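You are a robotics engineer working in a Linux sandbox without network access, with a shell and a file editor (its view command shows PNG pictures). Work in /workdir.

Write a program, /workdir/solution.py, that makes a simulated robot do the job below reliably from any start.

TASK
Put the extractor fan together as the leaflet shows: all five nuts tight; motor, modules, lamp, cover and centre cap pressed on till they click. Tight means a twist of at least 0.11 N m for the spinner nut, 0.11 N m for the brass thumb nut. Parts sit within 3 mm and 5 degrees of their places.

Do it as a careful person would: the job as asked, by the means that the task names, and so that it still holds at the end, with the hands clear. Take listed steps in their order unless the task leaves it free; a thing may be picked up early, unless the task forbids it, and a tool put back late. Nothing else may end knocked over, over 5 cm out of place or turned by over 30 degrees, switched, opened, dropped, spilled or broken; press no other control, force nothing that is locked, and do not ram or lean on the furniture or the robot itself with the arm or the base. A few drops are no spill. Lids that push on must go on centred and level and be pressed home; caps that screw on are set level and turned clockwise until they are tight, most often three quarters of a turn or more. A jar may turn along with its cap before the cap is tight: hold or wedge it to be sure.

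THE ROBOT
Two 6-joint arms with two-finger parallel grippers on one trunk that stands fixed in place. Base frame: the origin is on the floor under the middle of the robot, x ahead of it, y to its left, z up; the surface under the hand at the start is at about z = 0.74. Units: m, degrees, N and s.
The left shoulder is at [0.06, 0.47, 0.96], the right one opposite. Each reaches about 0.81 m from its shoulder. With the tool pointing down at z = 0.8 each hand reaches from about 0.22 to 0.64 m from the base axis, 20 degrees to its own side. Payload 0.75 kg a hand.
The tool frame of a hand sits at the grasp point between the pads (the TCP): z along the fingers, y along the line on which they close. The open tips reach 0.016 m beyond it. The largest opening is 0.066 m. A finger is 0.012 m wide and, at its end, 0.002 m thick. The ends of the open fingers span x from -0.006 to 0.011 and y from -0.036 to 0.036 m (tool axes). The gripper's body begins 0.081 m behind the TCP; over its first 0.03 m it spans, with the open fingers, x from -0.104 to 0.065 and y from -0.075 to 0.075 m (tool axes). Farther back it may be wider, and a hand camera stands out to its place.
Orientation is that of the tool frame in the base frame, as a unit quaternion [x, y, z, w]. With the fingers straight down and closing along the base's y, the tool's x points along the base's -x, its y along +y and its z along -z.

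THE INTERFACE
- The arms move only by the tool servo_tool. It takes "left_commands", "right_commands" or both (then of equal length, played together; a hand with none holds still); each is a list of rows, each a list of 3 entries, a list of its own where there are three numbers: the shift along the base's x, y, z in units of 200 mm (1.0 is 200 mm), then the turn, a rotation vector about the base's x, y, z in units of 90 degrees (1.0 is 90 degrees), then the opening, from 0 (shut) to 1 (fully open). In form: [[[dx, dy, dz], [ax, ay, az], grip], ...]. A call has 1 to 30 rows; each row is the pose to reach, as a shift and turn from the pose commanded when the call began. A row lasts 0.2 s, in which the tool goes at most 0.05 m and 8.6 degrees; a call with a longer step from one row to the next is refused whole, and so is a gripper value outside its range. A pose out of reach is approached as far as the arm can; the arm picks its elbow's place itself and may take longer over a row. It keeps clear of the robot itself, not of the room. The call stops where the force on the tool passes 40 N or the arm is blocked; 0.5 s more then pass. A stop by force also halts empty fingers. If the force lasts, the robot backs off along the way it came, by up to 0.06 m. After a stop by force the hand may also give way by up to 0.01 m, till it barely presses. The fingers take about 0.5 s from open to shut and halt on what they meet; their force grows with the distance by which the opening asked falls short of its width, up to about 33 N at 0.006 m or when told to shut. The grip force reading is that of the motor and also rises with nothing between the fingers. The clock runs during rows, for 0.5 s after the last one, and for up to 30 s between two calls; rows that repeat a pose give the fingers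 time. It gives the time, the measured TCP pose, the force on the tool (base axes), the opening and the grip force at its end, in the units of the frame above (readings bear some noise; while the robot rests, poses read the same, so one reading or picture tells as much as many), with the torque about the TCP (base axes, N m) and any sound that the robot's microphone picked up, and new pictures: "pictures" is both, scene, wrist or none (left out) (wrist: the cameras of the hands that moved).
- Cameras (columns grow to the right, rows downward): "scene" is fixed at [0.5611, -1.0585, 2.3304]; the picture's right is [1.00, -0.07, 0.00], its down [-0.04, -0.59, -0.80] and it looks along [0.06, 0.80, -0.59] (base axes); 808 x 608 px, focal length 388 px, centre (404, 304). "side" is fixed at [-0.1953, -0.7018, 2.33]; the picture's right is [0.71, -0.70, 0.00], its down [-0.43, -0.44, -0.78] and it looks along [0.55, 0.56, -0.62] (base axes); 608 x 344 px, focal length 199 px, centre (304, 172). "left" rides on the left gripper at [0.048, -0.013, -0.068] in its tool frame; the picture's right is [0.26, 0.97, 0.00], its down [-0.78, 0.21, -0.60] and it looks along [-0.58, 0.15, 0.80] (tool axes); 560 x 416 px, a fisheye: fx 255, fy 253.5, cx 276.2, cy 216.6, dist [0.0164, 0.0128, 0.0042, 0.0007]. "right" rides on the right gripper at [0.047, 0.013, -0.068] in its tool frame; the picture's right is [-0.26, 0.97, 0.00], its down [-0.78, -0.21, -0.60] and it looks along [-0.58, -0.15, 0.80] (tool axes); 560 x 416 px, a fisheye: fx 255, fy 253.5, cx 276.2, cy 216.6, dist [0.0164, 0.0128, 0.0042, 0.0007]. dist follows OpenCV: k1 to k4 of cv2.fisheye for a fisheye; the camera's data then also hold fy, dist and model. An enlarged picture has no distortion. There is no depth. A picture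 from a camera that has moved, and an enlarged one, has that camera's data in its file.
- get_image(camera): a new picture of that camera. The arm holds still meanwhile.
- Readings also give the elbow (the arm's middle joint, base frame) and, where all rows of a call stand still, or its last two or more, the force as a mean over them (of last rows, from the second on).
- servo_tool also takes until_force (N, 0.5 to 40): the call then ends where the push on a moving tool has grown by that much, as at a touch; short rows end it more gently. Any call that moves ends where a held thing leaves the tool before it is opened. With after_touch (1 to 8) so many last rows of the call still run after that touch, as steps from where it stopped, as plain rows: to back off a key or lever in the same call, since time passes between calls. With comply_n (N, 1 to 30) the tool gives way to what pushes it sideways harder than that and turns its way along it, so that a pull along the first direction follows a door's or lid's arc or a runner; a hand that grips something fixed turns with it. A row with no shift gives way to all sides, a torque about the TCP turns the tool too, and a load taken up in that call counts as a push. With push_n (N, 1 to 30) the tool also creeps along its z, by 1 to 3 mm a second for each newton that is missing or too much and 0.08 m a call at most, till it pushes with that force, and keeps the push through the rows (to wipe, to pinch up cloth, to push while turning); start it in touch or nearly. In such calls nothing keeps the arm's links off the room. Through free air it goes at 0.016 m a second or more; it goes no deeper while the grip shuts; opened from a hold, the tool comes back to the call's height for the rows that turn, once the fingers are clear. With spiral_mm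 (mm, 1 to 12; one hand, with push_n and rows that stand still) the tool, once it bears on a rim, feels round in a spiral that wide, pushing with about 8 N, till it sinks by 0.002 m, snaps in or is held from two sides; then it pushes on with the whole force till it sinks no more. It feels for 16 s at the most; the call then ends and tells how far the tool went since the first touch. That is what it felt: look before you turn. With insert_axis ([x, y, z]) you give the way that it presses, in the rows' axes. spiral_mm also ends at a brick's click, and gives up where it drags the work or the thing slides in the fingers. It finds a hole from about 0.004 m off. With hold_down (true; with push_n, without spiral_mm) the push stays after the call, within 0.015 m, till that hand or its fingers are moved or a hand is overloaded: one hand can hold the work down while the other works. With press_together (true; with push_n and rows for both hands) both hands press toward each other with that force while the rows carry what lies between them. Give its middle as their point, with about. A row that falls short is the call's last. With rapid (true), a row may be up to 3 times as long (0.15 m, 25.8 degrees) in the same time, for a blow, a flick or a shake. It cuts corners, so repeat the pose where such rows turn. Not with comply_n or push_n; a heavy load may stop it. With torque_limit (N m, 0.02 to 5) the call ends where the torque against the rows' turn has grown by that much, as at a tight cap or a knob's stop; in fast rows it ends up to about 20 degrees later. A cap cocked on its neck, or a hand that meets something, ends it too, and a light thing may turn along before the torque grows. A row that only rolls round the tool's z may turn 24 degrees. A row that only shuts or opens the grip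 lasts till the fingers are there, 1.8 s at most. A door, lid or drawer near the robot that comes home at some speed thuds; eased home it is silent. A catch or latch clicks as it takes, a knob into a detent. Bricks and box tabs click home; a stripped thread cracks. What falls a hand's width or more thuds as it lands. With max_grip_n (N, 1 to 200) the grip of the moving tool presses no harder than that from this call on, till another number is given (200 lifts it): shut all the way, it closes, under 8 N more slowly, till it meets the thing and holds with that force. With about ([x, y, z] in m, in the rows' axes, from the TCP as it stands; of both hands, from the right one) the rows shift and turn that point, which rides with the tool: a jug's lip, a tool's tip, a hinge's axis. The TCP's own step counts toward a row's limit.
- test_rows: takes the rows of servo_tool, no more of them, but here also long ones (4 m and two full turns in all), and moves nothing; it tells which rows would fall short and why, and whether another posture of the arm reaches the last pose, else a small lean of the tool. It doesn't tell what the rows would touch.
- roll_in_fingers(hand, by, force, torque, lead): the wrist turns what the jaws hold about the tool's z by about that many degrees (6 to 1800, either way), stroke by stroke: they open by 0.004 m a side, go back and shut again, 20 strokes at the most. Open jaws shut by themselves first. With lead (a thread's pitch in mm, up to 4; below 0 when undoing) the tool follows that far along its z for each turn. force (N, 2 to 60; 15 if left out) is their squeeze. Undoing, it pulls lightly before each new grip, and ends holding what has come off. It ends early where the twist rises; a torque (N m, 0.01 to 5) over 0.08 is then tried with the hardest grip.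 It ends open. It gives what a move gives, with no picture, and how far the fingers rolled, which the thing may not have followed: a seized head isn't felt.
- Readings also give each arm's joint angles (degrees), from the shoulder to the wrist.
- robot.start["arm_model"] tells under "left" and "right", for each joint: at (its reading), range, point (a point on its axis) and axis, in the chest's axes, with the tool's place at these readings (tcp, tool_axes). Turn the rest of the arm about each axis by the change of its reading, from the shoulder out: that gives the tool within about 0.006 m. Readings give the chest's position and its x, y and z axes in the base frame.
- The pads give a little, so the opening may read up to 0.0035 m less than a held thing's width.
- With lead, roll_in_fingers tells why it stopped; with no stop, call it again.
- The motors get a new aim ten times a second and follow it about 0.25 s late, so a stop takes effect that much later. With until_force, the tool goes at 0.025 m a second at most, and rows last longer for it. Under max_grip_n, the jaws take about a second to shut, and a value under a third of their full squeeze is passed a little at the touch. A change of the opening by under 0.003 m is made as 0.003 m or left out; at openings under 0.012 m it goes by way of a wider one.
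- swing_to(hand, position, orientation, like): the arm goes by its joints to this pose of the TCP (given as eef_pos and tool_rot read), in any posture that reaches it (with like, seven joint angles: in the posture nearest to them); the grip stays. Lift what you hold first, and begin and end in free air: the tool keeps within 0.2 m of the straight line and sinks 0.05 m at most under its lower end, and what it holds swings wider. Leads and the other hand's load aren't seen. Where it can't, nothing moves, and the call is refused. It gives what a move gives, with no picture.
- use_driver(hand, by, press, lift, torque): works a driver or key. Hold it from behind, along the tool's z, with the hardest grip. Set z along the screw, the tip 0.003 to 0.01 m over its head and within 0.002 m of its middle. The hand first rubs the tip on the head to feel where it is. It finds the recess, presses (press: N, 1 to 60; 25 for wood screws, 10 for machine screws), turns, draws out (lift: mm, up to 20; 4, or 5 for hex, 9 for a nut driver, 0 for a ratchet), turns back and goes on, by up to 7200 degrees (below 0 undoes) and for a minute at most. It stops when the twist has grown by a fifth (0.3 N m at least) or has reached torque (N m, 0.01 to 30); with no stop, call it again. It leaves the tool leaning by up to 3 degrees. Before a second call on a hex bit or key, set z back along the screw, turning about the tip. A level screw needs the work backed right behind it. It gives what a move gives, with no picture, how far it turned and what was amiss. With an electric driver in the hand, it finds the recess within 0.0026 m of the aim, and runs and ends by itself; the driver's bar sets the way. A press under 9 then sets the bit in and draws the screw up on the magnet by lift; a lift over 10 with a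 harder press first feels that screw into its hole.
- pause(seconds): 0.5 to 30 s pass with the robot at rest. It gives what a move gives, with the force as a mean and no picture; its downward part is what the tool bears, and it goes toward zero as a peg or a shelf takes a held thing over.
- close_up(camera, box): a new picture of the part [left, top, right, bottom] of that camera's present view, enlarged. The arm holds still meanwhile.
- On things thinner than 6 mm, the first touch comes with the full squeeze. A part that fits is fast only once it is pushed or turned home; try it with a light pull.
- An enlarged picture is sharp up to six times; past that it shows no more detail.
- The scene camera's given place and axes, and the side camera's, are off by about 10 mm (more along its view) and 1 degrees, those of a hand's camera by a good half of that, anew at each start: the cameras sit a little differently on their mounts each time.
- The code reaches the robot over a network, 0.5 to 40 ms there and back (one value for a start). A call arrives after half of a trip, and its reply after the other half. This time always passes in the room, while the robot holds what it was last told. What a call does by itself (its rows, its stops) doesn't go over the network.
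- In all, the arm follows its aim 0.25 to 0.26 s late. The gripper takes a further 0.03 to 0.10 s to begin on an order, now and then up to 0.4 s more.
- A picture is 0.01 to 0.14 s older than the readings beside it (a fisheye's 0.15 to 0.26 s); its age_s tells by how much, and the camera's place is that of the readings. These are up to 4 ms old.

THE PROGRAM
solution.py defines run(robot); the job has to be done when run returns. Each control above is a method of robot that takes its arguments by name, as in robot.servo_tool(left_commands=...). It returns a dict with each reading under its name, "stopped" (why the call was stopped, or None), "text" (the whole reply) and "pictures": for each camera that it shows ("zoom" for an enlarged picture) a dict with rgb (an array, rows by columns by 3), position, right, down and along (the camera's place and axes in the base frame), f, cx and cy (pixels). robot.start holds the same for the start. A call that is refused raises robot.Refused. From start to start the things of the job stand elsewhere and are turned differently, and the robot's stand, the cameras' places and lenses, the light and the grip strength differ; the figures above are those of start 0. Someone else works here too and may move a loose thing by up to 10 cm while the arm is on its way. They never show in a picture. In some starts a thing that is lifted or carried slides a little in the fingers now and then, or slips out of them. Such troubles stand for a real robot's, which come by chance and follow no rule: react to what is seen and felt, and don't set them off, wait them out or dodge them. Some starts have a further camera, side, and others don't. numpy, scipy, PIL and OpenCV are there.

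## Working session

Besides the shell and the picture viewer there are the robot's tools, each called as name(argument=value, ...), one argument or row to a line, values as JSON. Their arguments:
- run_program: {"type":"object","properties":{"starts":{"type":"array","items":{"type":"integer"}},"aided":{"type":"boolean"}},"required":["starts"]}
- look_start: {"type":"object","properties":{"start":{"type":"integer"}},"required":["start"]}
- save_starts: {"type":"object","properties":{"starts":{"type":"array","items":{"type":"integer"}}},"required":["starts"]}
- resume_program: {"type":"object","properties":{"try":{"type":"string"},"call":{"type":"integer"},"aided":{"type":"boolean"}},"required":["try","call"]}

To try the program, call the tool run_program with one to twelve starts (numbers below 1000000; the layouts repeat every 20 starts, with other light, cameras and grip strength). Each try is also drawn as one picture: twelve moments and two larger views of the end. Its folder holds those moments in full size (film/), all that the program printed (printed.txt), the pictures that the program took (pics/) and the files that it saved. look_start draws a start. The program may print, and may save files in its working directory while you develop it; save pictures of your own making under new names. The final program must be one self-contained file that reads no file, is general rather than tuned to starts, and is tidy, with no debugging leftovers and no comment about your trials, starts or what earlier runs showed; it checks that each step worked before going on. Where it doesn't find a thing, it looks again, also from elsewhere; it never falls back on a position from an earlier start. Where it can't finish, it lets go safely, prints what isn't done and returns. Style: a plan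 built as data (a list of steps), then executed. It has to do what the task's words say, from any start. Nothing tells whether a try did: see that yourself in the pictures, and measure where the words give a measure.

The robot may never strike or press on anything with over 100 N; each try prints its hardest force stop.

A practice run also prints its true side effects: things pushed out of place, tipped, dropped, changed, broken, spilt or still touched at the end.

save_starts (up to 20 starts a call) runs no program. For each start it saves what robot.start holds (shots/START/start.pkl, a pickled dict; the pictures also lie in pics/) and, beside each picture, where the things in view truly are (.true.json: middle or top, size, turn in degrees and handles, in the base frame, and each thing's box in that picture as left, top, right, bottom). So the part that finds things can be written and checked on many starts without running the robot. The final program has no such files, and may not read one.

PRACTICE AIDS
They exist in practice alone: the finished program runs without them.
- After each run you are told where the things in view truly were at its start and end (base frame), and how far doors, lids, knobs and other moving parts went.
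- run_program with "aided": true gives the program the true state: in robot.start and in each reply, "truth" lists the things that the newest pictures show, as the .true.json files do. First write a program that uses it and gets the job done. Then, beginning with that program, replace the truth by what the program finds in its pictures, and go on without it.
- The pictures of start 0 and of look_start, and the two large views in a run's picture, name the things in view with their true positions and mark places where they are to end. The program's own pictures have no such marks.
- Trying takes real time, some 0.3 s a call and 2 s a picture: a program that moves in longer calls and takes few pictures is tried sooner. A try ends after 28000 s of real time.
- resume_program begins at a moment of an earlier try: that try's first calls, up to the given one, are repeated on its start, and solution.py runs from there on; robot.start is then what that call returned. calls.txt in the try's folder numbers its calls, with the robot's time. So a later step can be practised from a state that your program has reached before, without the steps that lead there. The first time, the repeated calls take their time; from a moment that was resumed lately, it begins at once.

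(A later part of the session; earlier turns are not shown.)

```bash
cd /workdir; cat src/s9_plan.py src/s8_fitter.py
```

```text
# --------------------------------------------------------------------------------------- plan

FITTINGS = [
    ("press the motor in", Fitting(MOTOR, move(DUCT_X, 0, 6), 13.7, 5.0, clicks=True)),
    ("put the impeller on", Fitting(IMPELLER, move(DUCT_X, 0, 37), 32, 2.2)),
    ("tighten the spinner nut", Fitting(SPINNER, move(DUCT_X, 0, 61), 8, 7.0, thread=Thread(1.0, 5.4, 0.18))),
    ("press the lamp in", Fitting(LAMP, move(SOCKET_X, -58, PLATE_TOP), 7.3, 4.5, clicks=True)),
    ("press the humidity sensor in", Fitting(SENSOR, move(SOCKET_X, -8, PLATE_TOP), 7.7, 4.9, clicks=True)),
    ("press the timer in", Fitting(TIMER, move(SOCKET_X, 42, PLATE_TOP), 7.7, 5.4, clicks=True)),
    ("press the cover on", Fitting(COVER, move(SOCKET_X, 20, PLATE_TOP), 7.7, 2.7, clicks=True, hover=38)),
    ("put the grille on", Fitting(GRILLE, move(DUCT_X, 0, 64.5), 13, 2.2)),
    *((f"tighten thumb nut {number}", Fitting(NUT, move(x, y, 69), 10, 6.0, thread=Thread(0.8, 4.4, 0.2)))
      for number, (x, y) in enumerate(STUDS, 1)),
    ("press the centre cap on", Fitting(CAP, move(DUCT_X, 0, 82.6), 5.4, 2.8, clicks=True)),
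]

PLAN = [
    ("calibrate the left arm", Fitter.calibrate, (0,)),
    ("find the leaflet", Fitter.find_leaflet, ()),
    ("find the left board", Fitter.find_board, (0,)),
    ("calibrate the right arm", Fitter.calibrate, (1,)),
    ("find the right board", Fitter.find_board, (1,)),
    ("find the parts", Fitter.find_parts, ()),
    ("bring the housing within reach", Fitter.bring_housing, ()),
    *((name, Fitter.fit_part, (fitting,)) for name, fitting in FITTINGS),
]


def carry_out(fitter, plan):
    """Does the steps in their order, a step that fails once more, and stops at one that fails again."""
    for index, (name, action, arguments) in enumerate(plan):
        for _ in range(2):
            try:
                action(fitter, *arguments)
                print(f"done: {name}")
                break
            except Trouble as trouble:
                print(f"{name}: {trouble}")
        else:
            print("not done: " + "; ".join(name for name, _, _ in plan[index:]))
            break
    try:
        fitter.clear_hands()
    except Trouble as trouble:
        print(f"the hands are not clear: {trouble}")


def run(robot):
    carry_out(Fitter(robot, [fitting for _, fitting in FITTINGS]), PLAN)
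# ------------------------------------------------------------------------------------ fitting

@dataclass
class Thread:
    pitch: float
    span: float         # how far above its seat the nut takes the thread
    torque: float       # N m


@dataclass(eq=False)
class Fitting:
    """How one part goes on the housing."""
    kind: Kind
    seat: np.ndarray    # in the housing's frame
    entry: float        # how far above its seat the part first meets what takes it
    inside: float       # below which height above its seat it has surely found its way in
    clicks: bool = False
    thread: Thread = None
    hover: float = 22.0

    def steepest_grasp(self):
        return (21 if self.clicks or self.kind is GRILLE else 1 if self.thread else 11) * DEG


@dataclass
class Hold:
    """A planned grasp, and the pose in which the part is to be put down again if it cannot go on from there."""
    arm: Arm
    tool: np.ndarray
    width: float
    relay: np.ndarray = None


HARDEST_PRESS = 32.0
RELAY_COST, NO_HANDOVER = 1.2, 7.0
STROKE = 160 * DEG
TORQUE_MET, SLIPPED = "the torque grew", "left the tool"


def off_plate(housings, points):
    """For each pose of the housing, how far each point lies outside its base plate."""
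    return length(np.clip(np.abs(apply(inverse(housings), points)[..., :2]) - PLATE, 0, None))


class Fitter(Bench):
    """Moves the housing and the parts."""

    def __init__(self, robot, fittings):
        super().__init__(robot, [fitting.kind for fitting in fittings])
        self.to_do = list(fittings)
        for arm in self.arms:
            arm.reset_aim()

    def _free_spots(self, terrain):
        """Points on the table and on the mats with level room around them."""
        spots = lattice(np.arange(self.front() + 28, 560, 20), np.arange(-560, 561, 20), [0.0])
        spots[:, 2] = terrain.height(spots)
        return spots[terrain.level_spots(spots, 38)]

    def _handover_costs(self, housings):
        """For each pose of the housing, the cost of passing a part to the other hand by way of the table."""
        spots = self._free_spots(self.terrain(HOUSING))
        costs = RELAY_COST + sum(reach_costs(arm, spots) for arm in self.arms)
        spots, costs = spots[np.isfinite(costs)], costs[np.isfinite(costs)]
        return np.where(off_plate(housings, spots) > 55, costs, NO_HANDOVER).min(1, initial=NO_HANDOVER)

    def _work_costs(self, housings, fittings):
        """For each pose of the housing, the cost of the fittings; also the part that is best for the first of them."""
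        handover, chosen = self._handover_costs(housings), {}
        corners = apply(housings, lattice([-1, 1], [-1, 1], [0]) * [*PLATE, 0])
        total = np.clip(self.front() - 15 - corners[..., 0].min(1), 0, None) / 5
        for kind in {fitting.kind for fitting in fittings}:
            seats = np.array([fitting.seat for fitting in fittings if fitting.kind is kind])
            points = (housings @ (seats @ move(z=kind.tips + 3))[:, None])[..., :3, 3]
            reach = {arm: reach_costs(arm, points) for arm in self.arms}
            crowding = np.square(np.clip(apply(inverse(self.leaflet[1]), points)[..., 0] + 220, 0, None) / 50)
            crowding *= self.leaflet[0] is LEAFLET
            table = {}
            for part in self.parts:
                if part.kind is kind and not part.done:
                    own = self.holder(part) or part.pose is not None and self.nearest_arm(part.pose[:3, 3])
                    costs = np.min([reach[arm] + handover * (own not in (arm, False)) for arm in self.arms], axis=0)
                    table[part] = np.minimum(costs, 20) + crowding
            orders = list(permutations(table, len(seats)))
            costs = np.array([sum(table[part][index] for index, part in enumerate(order)) for order in orders])
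            total, chosen[kind] = total + costs.min(0), orders[costs[:, 0].argmin()][0]
        return total, chosen[fittings[0].kind]

    def bring_housing(self, count=None, shunned=()):
        """Slides the housing to where the arms reach the seats of the next fittings well, and away from shunned poses."""
        for _ in range(5):
            others = self.terrain(HOUSING)
            poses, distances, way_to = self._slides(others)
            costs = self._work_costs(poses, self.to_do[:count])[0] + distances / 500 + 0.5 * (distances > 0)
            costs += 0.2 * self._work_costs(poses, self.to_do)[0] if count else 0
            costs += sum(6 * likeness(pose, poses) for pose in shunned)
            for part in self.loose():
                costs += 0.6 * np.clip(1 - (off_plate(poses, part.pose[None, :3, 3])[:, 0] - part.kind.core) / 35, 0, 1)
            if not distances[costs.argmin()]:
                return
            drag = self._plan_drag(way_to(costs.argmin()), others)
            if drag:
                self._drag(*drag)
            else:
                shunned = [*shunned, poses[costs.argmin()]]

    def _clashes(self, poses, terrain, margin):
        """For each pose of the housing, how much of its plate, with a margin, is on other things or off the table."""
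        half = PLATE + margin
        plate = lattice(spread(-half[0], half[0], 9), spread(-half[1], half[1], 9), [0])
        rim = apply(poses, plate[(np.abs(plate[:, :2]) > half - 1).any(1)])
        covered = off_plate(poses, np.reshape([part.pose[:3, 3] for part in self.loose()], (-1, 3))) == 0
        overhang = np.clip(self.front() + margin - 19 - rim[..., 0], 0, None)
        return (terrain.height(rim) > TABLE + 2).sum(1) + overhang.sum(1) / 10 + 10 * covered.sum(1)

    def _slides(self, terrain):
        """The poses that the housing can be slid to, how far off they are, and a function that gives the way to one."""
        here = on_table(self.housing)
        axes = [np.union1d(np.arange(0, low - now, -15), np.arange(0, high - now, 15)) for now, low, high in
                ((here[0, 3], min(280, here[0, 3] - 1), 520), (here[1, 3], -330, 330))] + [around(36)]
        nodes = lattice(*axes)
        poses = move(nodes[:, 0], nodes[:, 1]) @ here @ turn("z", nodes[:, 2])
        grid = np.arange(len(nodes)).reshape([len(axis) for axis in axes])
        beside = np.array([np.roll(grid, step, (0, 1, 2)).ravel() for step in lattice(*[[-1, 0, 1]] * 3) if step.any()])
        changes = nodes[beside] - nodes
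        cramped, clashes = (self._clashes(poses, terrain, margin) for margin in (14, 3))
        steps = np.hypot(length(changes[..., :2]), 110 * wrapped(changes[..., 2]))
        steps *= np.where((clashes <= clashes[beside]) & (length(changes[..., :2]) < 25), np.where(cramped, 6, 1), np.inf)
        distances = np.where(length(nodes) == 0, 0, np.inf)
        for _ in range(45):
            distances = np.minimum(distances, (distances[beside] + steps).min(0))
        reached = np.flatnonzero(np.isfinite(distances))

        def way_to(index):
            way = [reached[index]]
            while distances[way[-1]] > 0:
                way.append(beside[(distances[beside[:, way[-1]]] + steps[:, way[-1]]).argmin(), way[-1]])
            x, y, angle = nodes[way[::-1]].T
            way = np.pad(np.repeat(np.c_[x, y, np.unwrap(angle)], 2, axis=0), ((3, 3), (0, 0)), "edge")
            x, y, angle = np.mean([way[k:len(way) - 4 + k] for k in range(5)], axis=0).T
            return move(x, y) @ here @ turn("z", angle)

        return poses[reached], distances[reached], way_to

    def _holds_on_housing(self, arm, terrain):
        """Tool poses in the housing's frame, widths and costs, for holds on the duct's wall or on the cover."""
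        cover = next((part for part in self.parts if part.kind is COVER and part.seat is not None), None)
        if cover:
            poses, width = cover.seat @ grasps_of(COVER).poses, COVER.widths[0]
        else:
            angle, side, pitch = lattice(around(18), [-90 * DEG, 90 * DEG], np.arange(-30, 31, 10) * DEG).T
            poses = move(DUCT_X, 0, 50) @ turn("z", angle) @ move(51.65) @ turn("z", side) @ turn("y", pitch) @ DOWN @ inverse(PAD)
            width = 3.5
        costs = hand_costs(arm, self.housing @ poses, width + GAP_TO_TAKE + 4, terrain)
        costs += lean(DOWN @ poses) + length(poses[:, :2, 3]) / 100
        return poses[np.isfinite(costs)], width, costs[np.isfinite(costs)]

    def _plan_drag(self, way, terrain):
        """The hold by which the housing can best be slid along a way, or along the most of it; None if there is none."""
        options = []
        for arm in self.arms:
            poses, width, costs = self._holds_on_housing(arm, self.terrain())
            for pose, cost in zip(poses, costs):
                tools = way @ pose
                joints = arm.solve(tools)
                steps = strain(joints) + 0.3 * strain(arm.solve(tools @ move(z=-50)))
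                steps[1:][np.abs(np.diff(joints, axis=0)).max(1) > 20 * DEG] = np.inf
                steps[terrain.room(tools, 20, wide=True) < 8] = np.inf
                rest = np.arange(len(way))[::-1]
                totals = cost + np.maximum.accumulate(steps) + 3 * (rest > 0) + 0.3 * rest
                if totals.argmin() > 3 and np.isfinite(totals.min()):
                    options.append((totals.min(), (arm, pose, width, way[:totals.argmin() + 1])))
        return min(options, key=lambda option: option[0])[1] if options else None

    def _drag(self, arm, hold, width, way):
        self.use(arm).grip = WIDEST
        travel(arm, self.housing @ hold @ move(z=-STANDOFF - 20), self.terrain())
        view = self.look(arm, (self.housing @ hold)[:3, 3], 110, without=HOUSING)
        if self.measure_housing(view) and length(self.housing[:3, 3] - way[0, :3, 3]) < 15:
            grab(arm, self.housing @ hold, width)
            try:
                arm.follow(arm.solve(move(z=2) @ way[1:] @ hold))
            finally:
                self.housing = on_table(arm.tool() @ inverse(hold))
                let_go(arm, width + 6)
        arm.grip = WIDEST
        self.find_housing(arm)

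    def _seat_costs(self, arm, fitting, holds, widths, terrain):
        """The costs of the hand at a fitting's seat, for each heading of the part and each hold, with those seats."""
        seats = fitting.seat @ (MOTOR if fitting.kind is IMPELLER else fitting.kind).spins
        costs = hand_costs(arm, products(self.housing @ seats, holds), np.tile(widths + GAP_TO_LET_GO, len(seats)), terrain, -1.0)
        return costs.reshape(len(seats), -1), seats

    def _servers(self, fitting):
        """The arms that get to a fitting's seat, holding the part in any way that will do."""
        grasps, terrain = grasps_of(fitting.kind), self.terrain()
        direct = np.abs(grasps.pitches) < fitting.steepest_grasp()
        return [arm for arm in self.arms
                if np.isfinite(self._seat_costs(arm, fitting, grasps.poses[direct], grasps.widths[direct], terrain)[0]).any()]

    def _plan_hold(self, part, fitting, relays):
        """The best grasp with which a part can go on, else one with which it can be put down in a better way, else None."""
        grasps, terrain = grasps_of(part.kind), self.terrain(part)
        tools = part.pose @ grasps.poses
        families = np.c_[grasps.pitches, grasps.lifts, grasps.widths]
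        picks, least, best = [], np.inf, None
        for arm in self.arms:
            costs = hand_costs(arm, tools, grasps.widths + GAP_TO_TAKE, terrain) + 0.4 * (grasps.lifts / 2) ** 4
            costs += 0.5 * effort(arm, tools) + np.square(lean(DOWN @ tools))
            costs += sum(2 * likeness(mishap, tools) for mishap in part.mishaps)
            for family in np.unique(families[np.isfinite(costs)], axis=0):
                index = np.where((families == family).all(1), costs, np.inf).argmin()
                picks.append((costs[index], arm, index))
            costs += np.where(np.abs(grasps.pitches) < fitting.steepest_grasp(), 1.5 * np.abs(grasps.pitches), np.inf)
            direct = np.argsort(costs)[:min(np.isfinite(costs).sum(), 60 + 120 * relays)]
            if len(direct):
                costs = costs[direct] + self._seat_costs(arm, fitting, grasps.poses[direct], grasps.widths[direct], terrain)[0].min(0)
                if costs.min() < least:
                    least, best = costs.min(), Hold(arm, tools[direct[costs.argmin()]], grasps.widths[direct[costs.argmin()]])
        detour = RELAY_COST + 2 + 4 * relays
        for rest in part.kind.rests:
            if least < (np.inf if rest else detour):
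                break
            servers = self._servers(fitting)
            for pick, arm, index in sorted(picks, key=lambda entry: entry[0]):
< truncated lines 276-361 >
..., arm, goal):
        """Takes the held part to a tool pose."""
        width = arm.width()
        travel(arm, goal, self.terrain())
        if arm.width() < width - 4:
            raise Trouble(f"the {arm.load[0].kind.name} slipped out")

    def _put_down(self, arm, pose):
        part, held = arm.load
        goal = pose @ inverse(held)
        self._carry(arm, move(z=16) @ goal)
        glide(arm, move(z=5) @ goal, 5.0)
        descend(arm, goal, PAD, arm.touch_force() - 1, 2.0)
        part.pose = move(*(arm.tool() @ held - pose)[:2, 3]) @ pose
        let_go(arm, arm.width() + 2)

    def _put_aside(self, arm):
        """Puts the held part down on a free spot."""
        part, held = arm.load
        for rest in part.kind.rests:
            _, pose = self._plan_relay(arm, self.arms, self._fitting_of(part), inverse(held), arm.width(), rest, self.terrain())
            if pose is not None:
                return self._put_down(self.use(arm), pose)
        raise Trouble(f"there is no room to put the {part.kind.name} down")

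    def _make_room(self, part):
        """Moves the next loose part away, if it leaves the fingers little room around a part; tells whether it did."""
        gaps = {other: length(other.kind.middle(other.pose)[:2] - part.kind.middle(part.pose)[:2]) - other.kind.radius
                for other in self.loose() if other is not part}
        crowded = min(gaps.values(), default=np.inf) < part.kind.radius + 15
        if crowded:
            self._put_aside(self._take(min(gaps, key=gaps.get)))
        return crowded

    def _offer(self, arm, fitting):
        """Brings the held part over its seat and measures both there. Returns the seat, turned as the part will go in."""
        for _ in range(4):
            hold = inverse(arm.load[1])
            costs, seats = self._seat_costs(arm, fitting, hold[None], np.array([arm.width()]), self.terrain())
            tools = move(z=fitting.entry + fitting.hover) @ self.housing @ seats @ hold
            costs = costs[:, 0] + effort(arm, tools)
            if fitting.thread:
                costs += 3 * (arm.solve(tools)[:, 5] + STROKE)
            if np.isinf(costs.min()):
                self._put_aside(arm)
                raise Trouble(f"the {arm.name} hand cannot put the {fitting.kind.name} on as it holds it")
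            seat = seats[costs.argmin()]
            self._carry(arm, tools[costs.argmin()])
            if not self.measure_held(arm):
                self.find_housing(arm)
            elif length((inverse(self.housing @ seat) @ arm.tool() @ arm.load[1])[:2, 3]) < 9:
                break
        else:
            raise Trouble("the housing was not seen under the part")
        held = arm.load[1]
        centred = length(fitting.kind.middle(held)[:2] - [0.7, 0]) < 2.7 and 0.5 < held[2, 3] - FINGERTIP < 8
        if lean(DOWN @ held) > fitting.steepest_grasp() + 6 * DEG or fitting.thread and not centred:
            self._put_aside(arm)
            raise Trouble(f"the {fitting.kind.name} was not straight in the fingers")
        if fitting.thread:
            arm.load = (arm.load[0], move(*fitting.kind.middle(held)) @ DOWN @ turn("z", heading(DOWN @ held))
                        @ move(z=-fitting.kind.waist))
        if fitting.kind.symmetry in (0, IMPELLER.symmetry):
            seat = seat @ turn("z", heading(inverse(self.housing @ seat) @ arm.tool() @ arm.load[1]))
        return seat

    def _height(self, arm, seat):
        """How far the held part is above its seat."""
        return (inverse(self.housing @ seat) @ arm.tool() @ arm.load[1])[2, 3]

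    def _insert(self, arm, fitting, seat):
        """Lowers the held part into what takes it, feeling for the way in if it stops at the entry."""
        held = arm.load[1]
        goal = self.housing @ seat @ inverse(held)
        glide(arm, move(z=fitting.entry + 11) @ goal, 5.0)
        force = arm.touch_force()
        settle(arm, move(z=fitting.entry + 0.5) @ goal, held, 0.7, 2.5)
        descend(arm, move(z=max(fitting.entry - 12, 0)) @ goal, held, force, 2.0)
        for spirals_left in (2, 1, 0):
            if fitting.inside < self._height(arm, seat) < fitting.entry - 3:
                descend(arm, goal, held, force, 7.0)
            if self._height(arm, seat) < fitting.inside or not spirals_left:
                return
            arm.feel_round(8, 3)

    def _press(self, arm):
        """Presses harder and harder until there is a click."""
        for _ in range(16):
            if self.link.clicked or arm.push() > HARDEST_PRESS:
                return
            arm.bear_down(3.0)

    def _press_with_tips(self, arm, part):
        """Presses a part that sits in its place with the fingertips."""
        kind = part.kind
        arm.grip = float(np.clip(kind.widths[0] - 8, 6, 24))
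        top = kind.shape.skin[length(kind.shape.skin[:, :2]) > arm.grip / 2, 2].max()
        tip = move(3, 0, FINGERTIP)
        poses = self.housing @ part.seat @ move(z=top) @ turn("z", around(4 if kind.symmetry else 12)) @ DOWN @ inverse(tip)
        costs = effort(arm, poses)
        if np.isinf(costs.min()):
            raise Trouble(f"the {arm.name} hand cannot press the {kind.name}")
        goal = poses[costs.argmin()]
        travel(arm, move(z=30) @ goal, self.terrain())
        glide(arm, move(z=12) @ goal, 5.0)
        descend(arm, goal, tip, arm.touch_force(), 3.0)
        self._press(arm)
        glide(arm, move(z=50) @ arm.tool())

    def _regrip(self, arm, fitting, height, inset):
        """Opens the fingers around a nut on its thread, winds the hand back, and grips it inset from the roll axis."""
        def goal():
            pose = self.housing @ fitting.seat @ move(z=height + fitting.kind.tips + 3) @ DOWN
            return pose @ turn("z", heading(inverse(pose) @ arm.tool())) @ inverse(PAD @ move(inset))

        width = fitting.kind.widths[0]
        if arm.width() < width + 3:
            arm.relax()
            arm.set_grip(width + GAP_TO_LET_GO, rest=0)
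        centre(arm, goal(), 3.0)
        arm.roll(-STROKE)
        self.measure_housing(self.look(arm, goal()[:3, 3], 75, without=HOUSING), pivot=fitting.seat)
        centre(arm, goal(), 1.3)
        arm.set_grip(width - 8, rest=1)
        if not grips(arm, width):
            raise Trouble(f"the {fitting.kind.name} was not there to be gripped again")

    @staticmethod
    def _twist(arm, angle, step, torque):
        """Turns the hand to an angle while it bears down, which keeps the housing from turning along; gives the stop."""
        arm.relax(push=11)
        try:
            arm.roll(angle, step, torque)
        except Trouble as trouble:
            for stop in (TORQUE_MET, SLIPPED):
                if stop in str(trouble):
                    return stop
            raise
        return None

    def _screw(self, arm, fitting, part, height):
        """Turns the nut between the fingers down from a height, stroke by stroke and then tight, and lets it go."""
        thread, snug, firm_twists = fitting.thread, height < 1, 0
        for stroke in range(1, int(height / thread.pitch) + 12):
            if not arm.load:
                self._regrip(arm, fitting, height, 3.0 if snug else 1.5)
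            if snug:
                stop = self._twist(arm, arm.aim[5] + 48 * DEG, 8 * DEG, thread.torque)
                firm = arm.reading("moment")[2] > thread.torque + 0.03
                firm_twists += firm
                if stop is TORQUE_MET or firm_twists == 3:
                    return let_go(arm, fitting.kind.widths[0] + 2)
                snug = firm or stop is SLIPPED
            else:
                snug = self._twist(arm, STROKE, None, 0.08) is not None
                height = max(height - thread.pitch * STROKE / np.pi, 0)
            if arm.load and self._height(arm, fitting.seat) > fitting.inside:
                if snug or stroke > 2:
                    raise Trouble(f"the {fitting.kind.name} did not take the thread")
                arm.roll(-STROKE)
                height = thread.span
                continue
            arm.load, part.seat = None, fitting.seat
        raise Trouble(f"the {fitting.kind.name} did not get tight")

    def _screw_on(self, arm, fitting, part, height):
        """Goes to a nut that stands on its thread at a height, and turns it down."""
        poses = self.housing @ part.seat @ move(z=height + part.kind.tips + 3) @ MOTOR.spins @ DOWN @ inverse(PAD)
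        goal = poses[np.abs(arm.solve(poses)[:, 5] + STROKE - 15 * DEG).argmin()]
        travel(arm, goal @ move(z=-STANDOFF), self.terrain())
        approach(arm, goal, part.kind.widths[0])
        self._screw(arm, fitting, part, height)

    def _put_on(self, arm, fitting, part):
        """Puts the held part on, presses or screws it home, and lets it go."""
        seat = self._offer(arm, fitting)
        self.link.clicked = False
        self._insert(arm, fitting, seat)
        if fitting.thread:
            if self._height(arm, seat) < 2.5:
                self.measure_held(arm)
            if self._height(arm, seat) < 1.5:
                self._put_aside(arm)
                part.pose = part.kind.flipped(part.pose)
                raise Trouble(f"the {fitting.kind.name} slid over the thread, so it is the wrong way up")
            self.housing = move(*0.7 * (arm.tool() @ arm.load[1] - self.housing @ seat)[:2, 3]) @ self.housing
            return self._screw(arm, fitting, part, fitting.thread.span)
        if fitting.clicks:
            self._press(arm)
        if not self.link.clicked and self._height(arm, seat) > fitting.inside + (0 if fitting.clicks else 1):
            raise Trouble(f"the {fitting.kind.name} did not go in")
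        part.seat = seat
        let_go(arm, fitting.kind.widths[0] if fitting.kind is not TIMER else 0)

    def _see_seated(self, fitting, part, arm):
        """Makes sure that a part which was let go on the housing is in its place; gives the arm that looked and its pose there."""
        seen = part.seat
        for bearing in (None, 30, -30):
            if bearing is not None:
                arm = self.use(min(self.arms, key=lambda arm: min(reach_costs(arm, (self.housing @ part.seat)[:3, 3]), 99)))
                arm.grip = WIDEST
                self.find_housing(arm)
                go_to_view(arm, self.terrain(), part.kind.middle(self.housing @ part.seat), 140 + part.kind.radius, bearing, 22)
            pose = self.measure_seated(arm, part, fitting.entry) if arm else None
            if pose is not None:
                seen, off = pose, inverse(part.seat) @ pose
                turned = part.kind is GRILLE and abs(heading(off)) > 3 * DEG
                if length(off[:2, 3]) < 2.8 and off[2, 3] < fitting.inside + 0.3 and lean(off) < 8 * DEG and not turned:
                    return arm, pose
        self._unseat(part, seen)
        raise Trouble(f"the {part.kind.name} is not in its place")

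    def _unseat(self, part, pose):
        """Counts a part as loose again, at a pose in the housing's frame."""
        part.pose, part.seat = self.housing @ pose, None

    def fit_part(self, fitting):
        """Carries out a fitting and makes sure that it worked, trying again in whatever way is called for."""
        part = self._work_costs(self.housing[None], [other for other in self.to_do if other.kind is fitting.kind])[1]
        self.link.clicked, shunned = False, []
        for attempt in range(8):
            try:
                for arm in self.arms:
                    if arm.load and (arm.load[0] is not part or attempt % 3 == 2):
                        self._put_aside(arm)
                arm = None if part.seat is not None else self.holder(part) or self._fetch(fitting, part, shunned)
                if arm:
                    self._put_on(arm, fitting, part)
                self._make_fast(fitting, part, arm)
                self.to_do.remove(fitting)
                part.done = True
                return
            except Trouble as trouble:
                print(f"{fitting.kind.name}: {trouble}; trying again")
                shunned += [self.housing] * (isinstance(trouble, Stuck) or attempt == 4)
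                self._recover(fitting)
        raise Trouble(f"the {fitting.kind.name} could not be fitted")

    def _fetch(self, fitting, part, shunned):
        """Gets a part into a hand, having moved the housing if that helps; shunned are its poses at which that failed."""
        self._find(part)
        if shunned and self._make_room(part):
            shunned.pop()
        if shunned or self._work_costs(self.housing[None], [fitting])[0][0] > 4:
            self.bring_housing(1, shunned)
        if not self._servers(fitting):
            raise Stuck(f"no hand gets to the place of the {fitting.kind.name}")
        return self._take(part)

    def _make_fast(self, fitting, part, arm):
        """Sees to it that a part on the housing is all the way home; the arm, if any, has just put it on."""
        if fitting.clicks:
            if not self.link.clicked:
                arm, pose = self._see_seated(fitting, part, arm)
                self._press_with_tips(arm, part)
                if not self.link.clicked:
                    self._unseat(part, pose)
                    raise Trouble(f"the {fitting.kind.name} does not click")
            return
        for _ in range(3):
            tightened = arm is not None
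            arm, pose = self._see_seated(fitting, part, arm)
            height = max(pose[2, 3] - part.seat[2, 3], 0)
            if not fitting.thread or tightened and height < 2.0:
                return
            self._screw_on(arm, fitting, part, height)
        raise Trouble(f"the {fitting.kind.name} does not go all the way home")

    def _recover(self, fitting):
        """Gets the hands free after a trouble; a part that has left the fingers is looked for at its seat or below."""
        for arm in self.arms:
            if arm.load and (self.link.clicked or arm.width() < 0.5 * min(filter(None, arm.load[0].kind.widths))):
                part, held = arm.load
                arm.load, part.pose = None, arm.tool() @ held
                if length((part.pose - self.housing @ fitting.seat)[:2, 3]) < 12:
                    part.seat = fitting.seat @ turn("z", heading(inverse(self.housing) @ part.pose))
                else:
                    part.lost = True
            if arm.tool()[2, 3] > TABLE + 170:
                continue
            try:
                if arm.load:
                    glide(arm, move(z=30) @ arm.tool())
                else:
                    let_go(arm, arm.width() + 2)
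            except Trouble as trouble:
                print(f"while getting clear: {trouble}")

    def clear_hands(self):
        """Puts down what is still held and takes both hands away."""
        for arm in self.arms:
            if arm.load:
                self._put_aside(arm)
        for arm in self.arms:
            park(arm, self.high_terrain())
```

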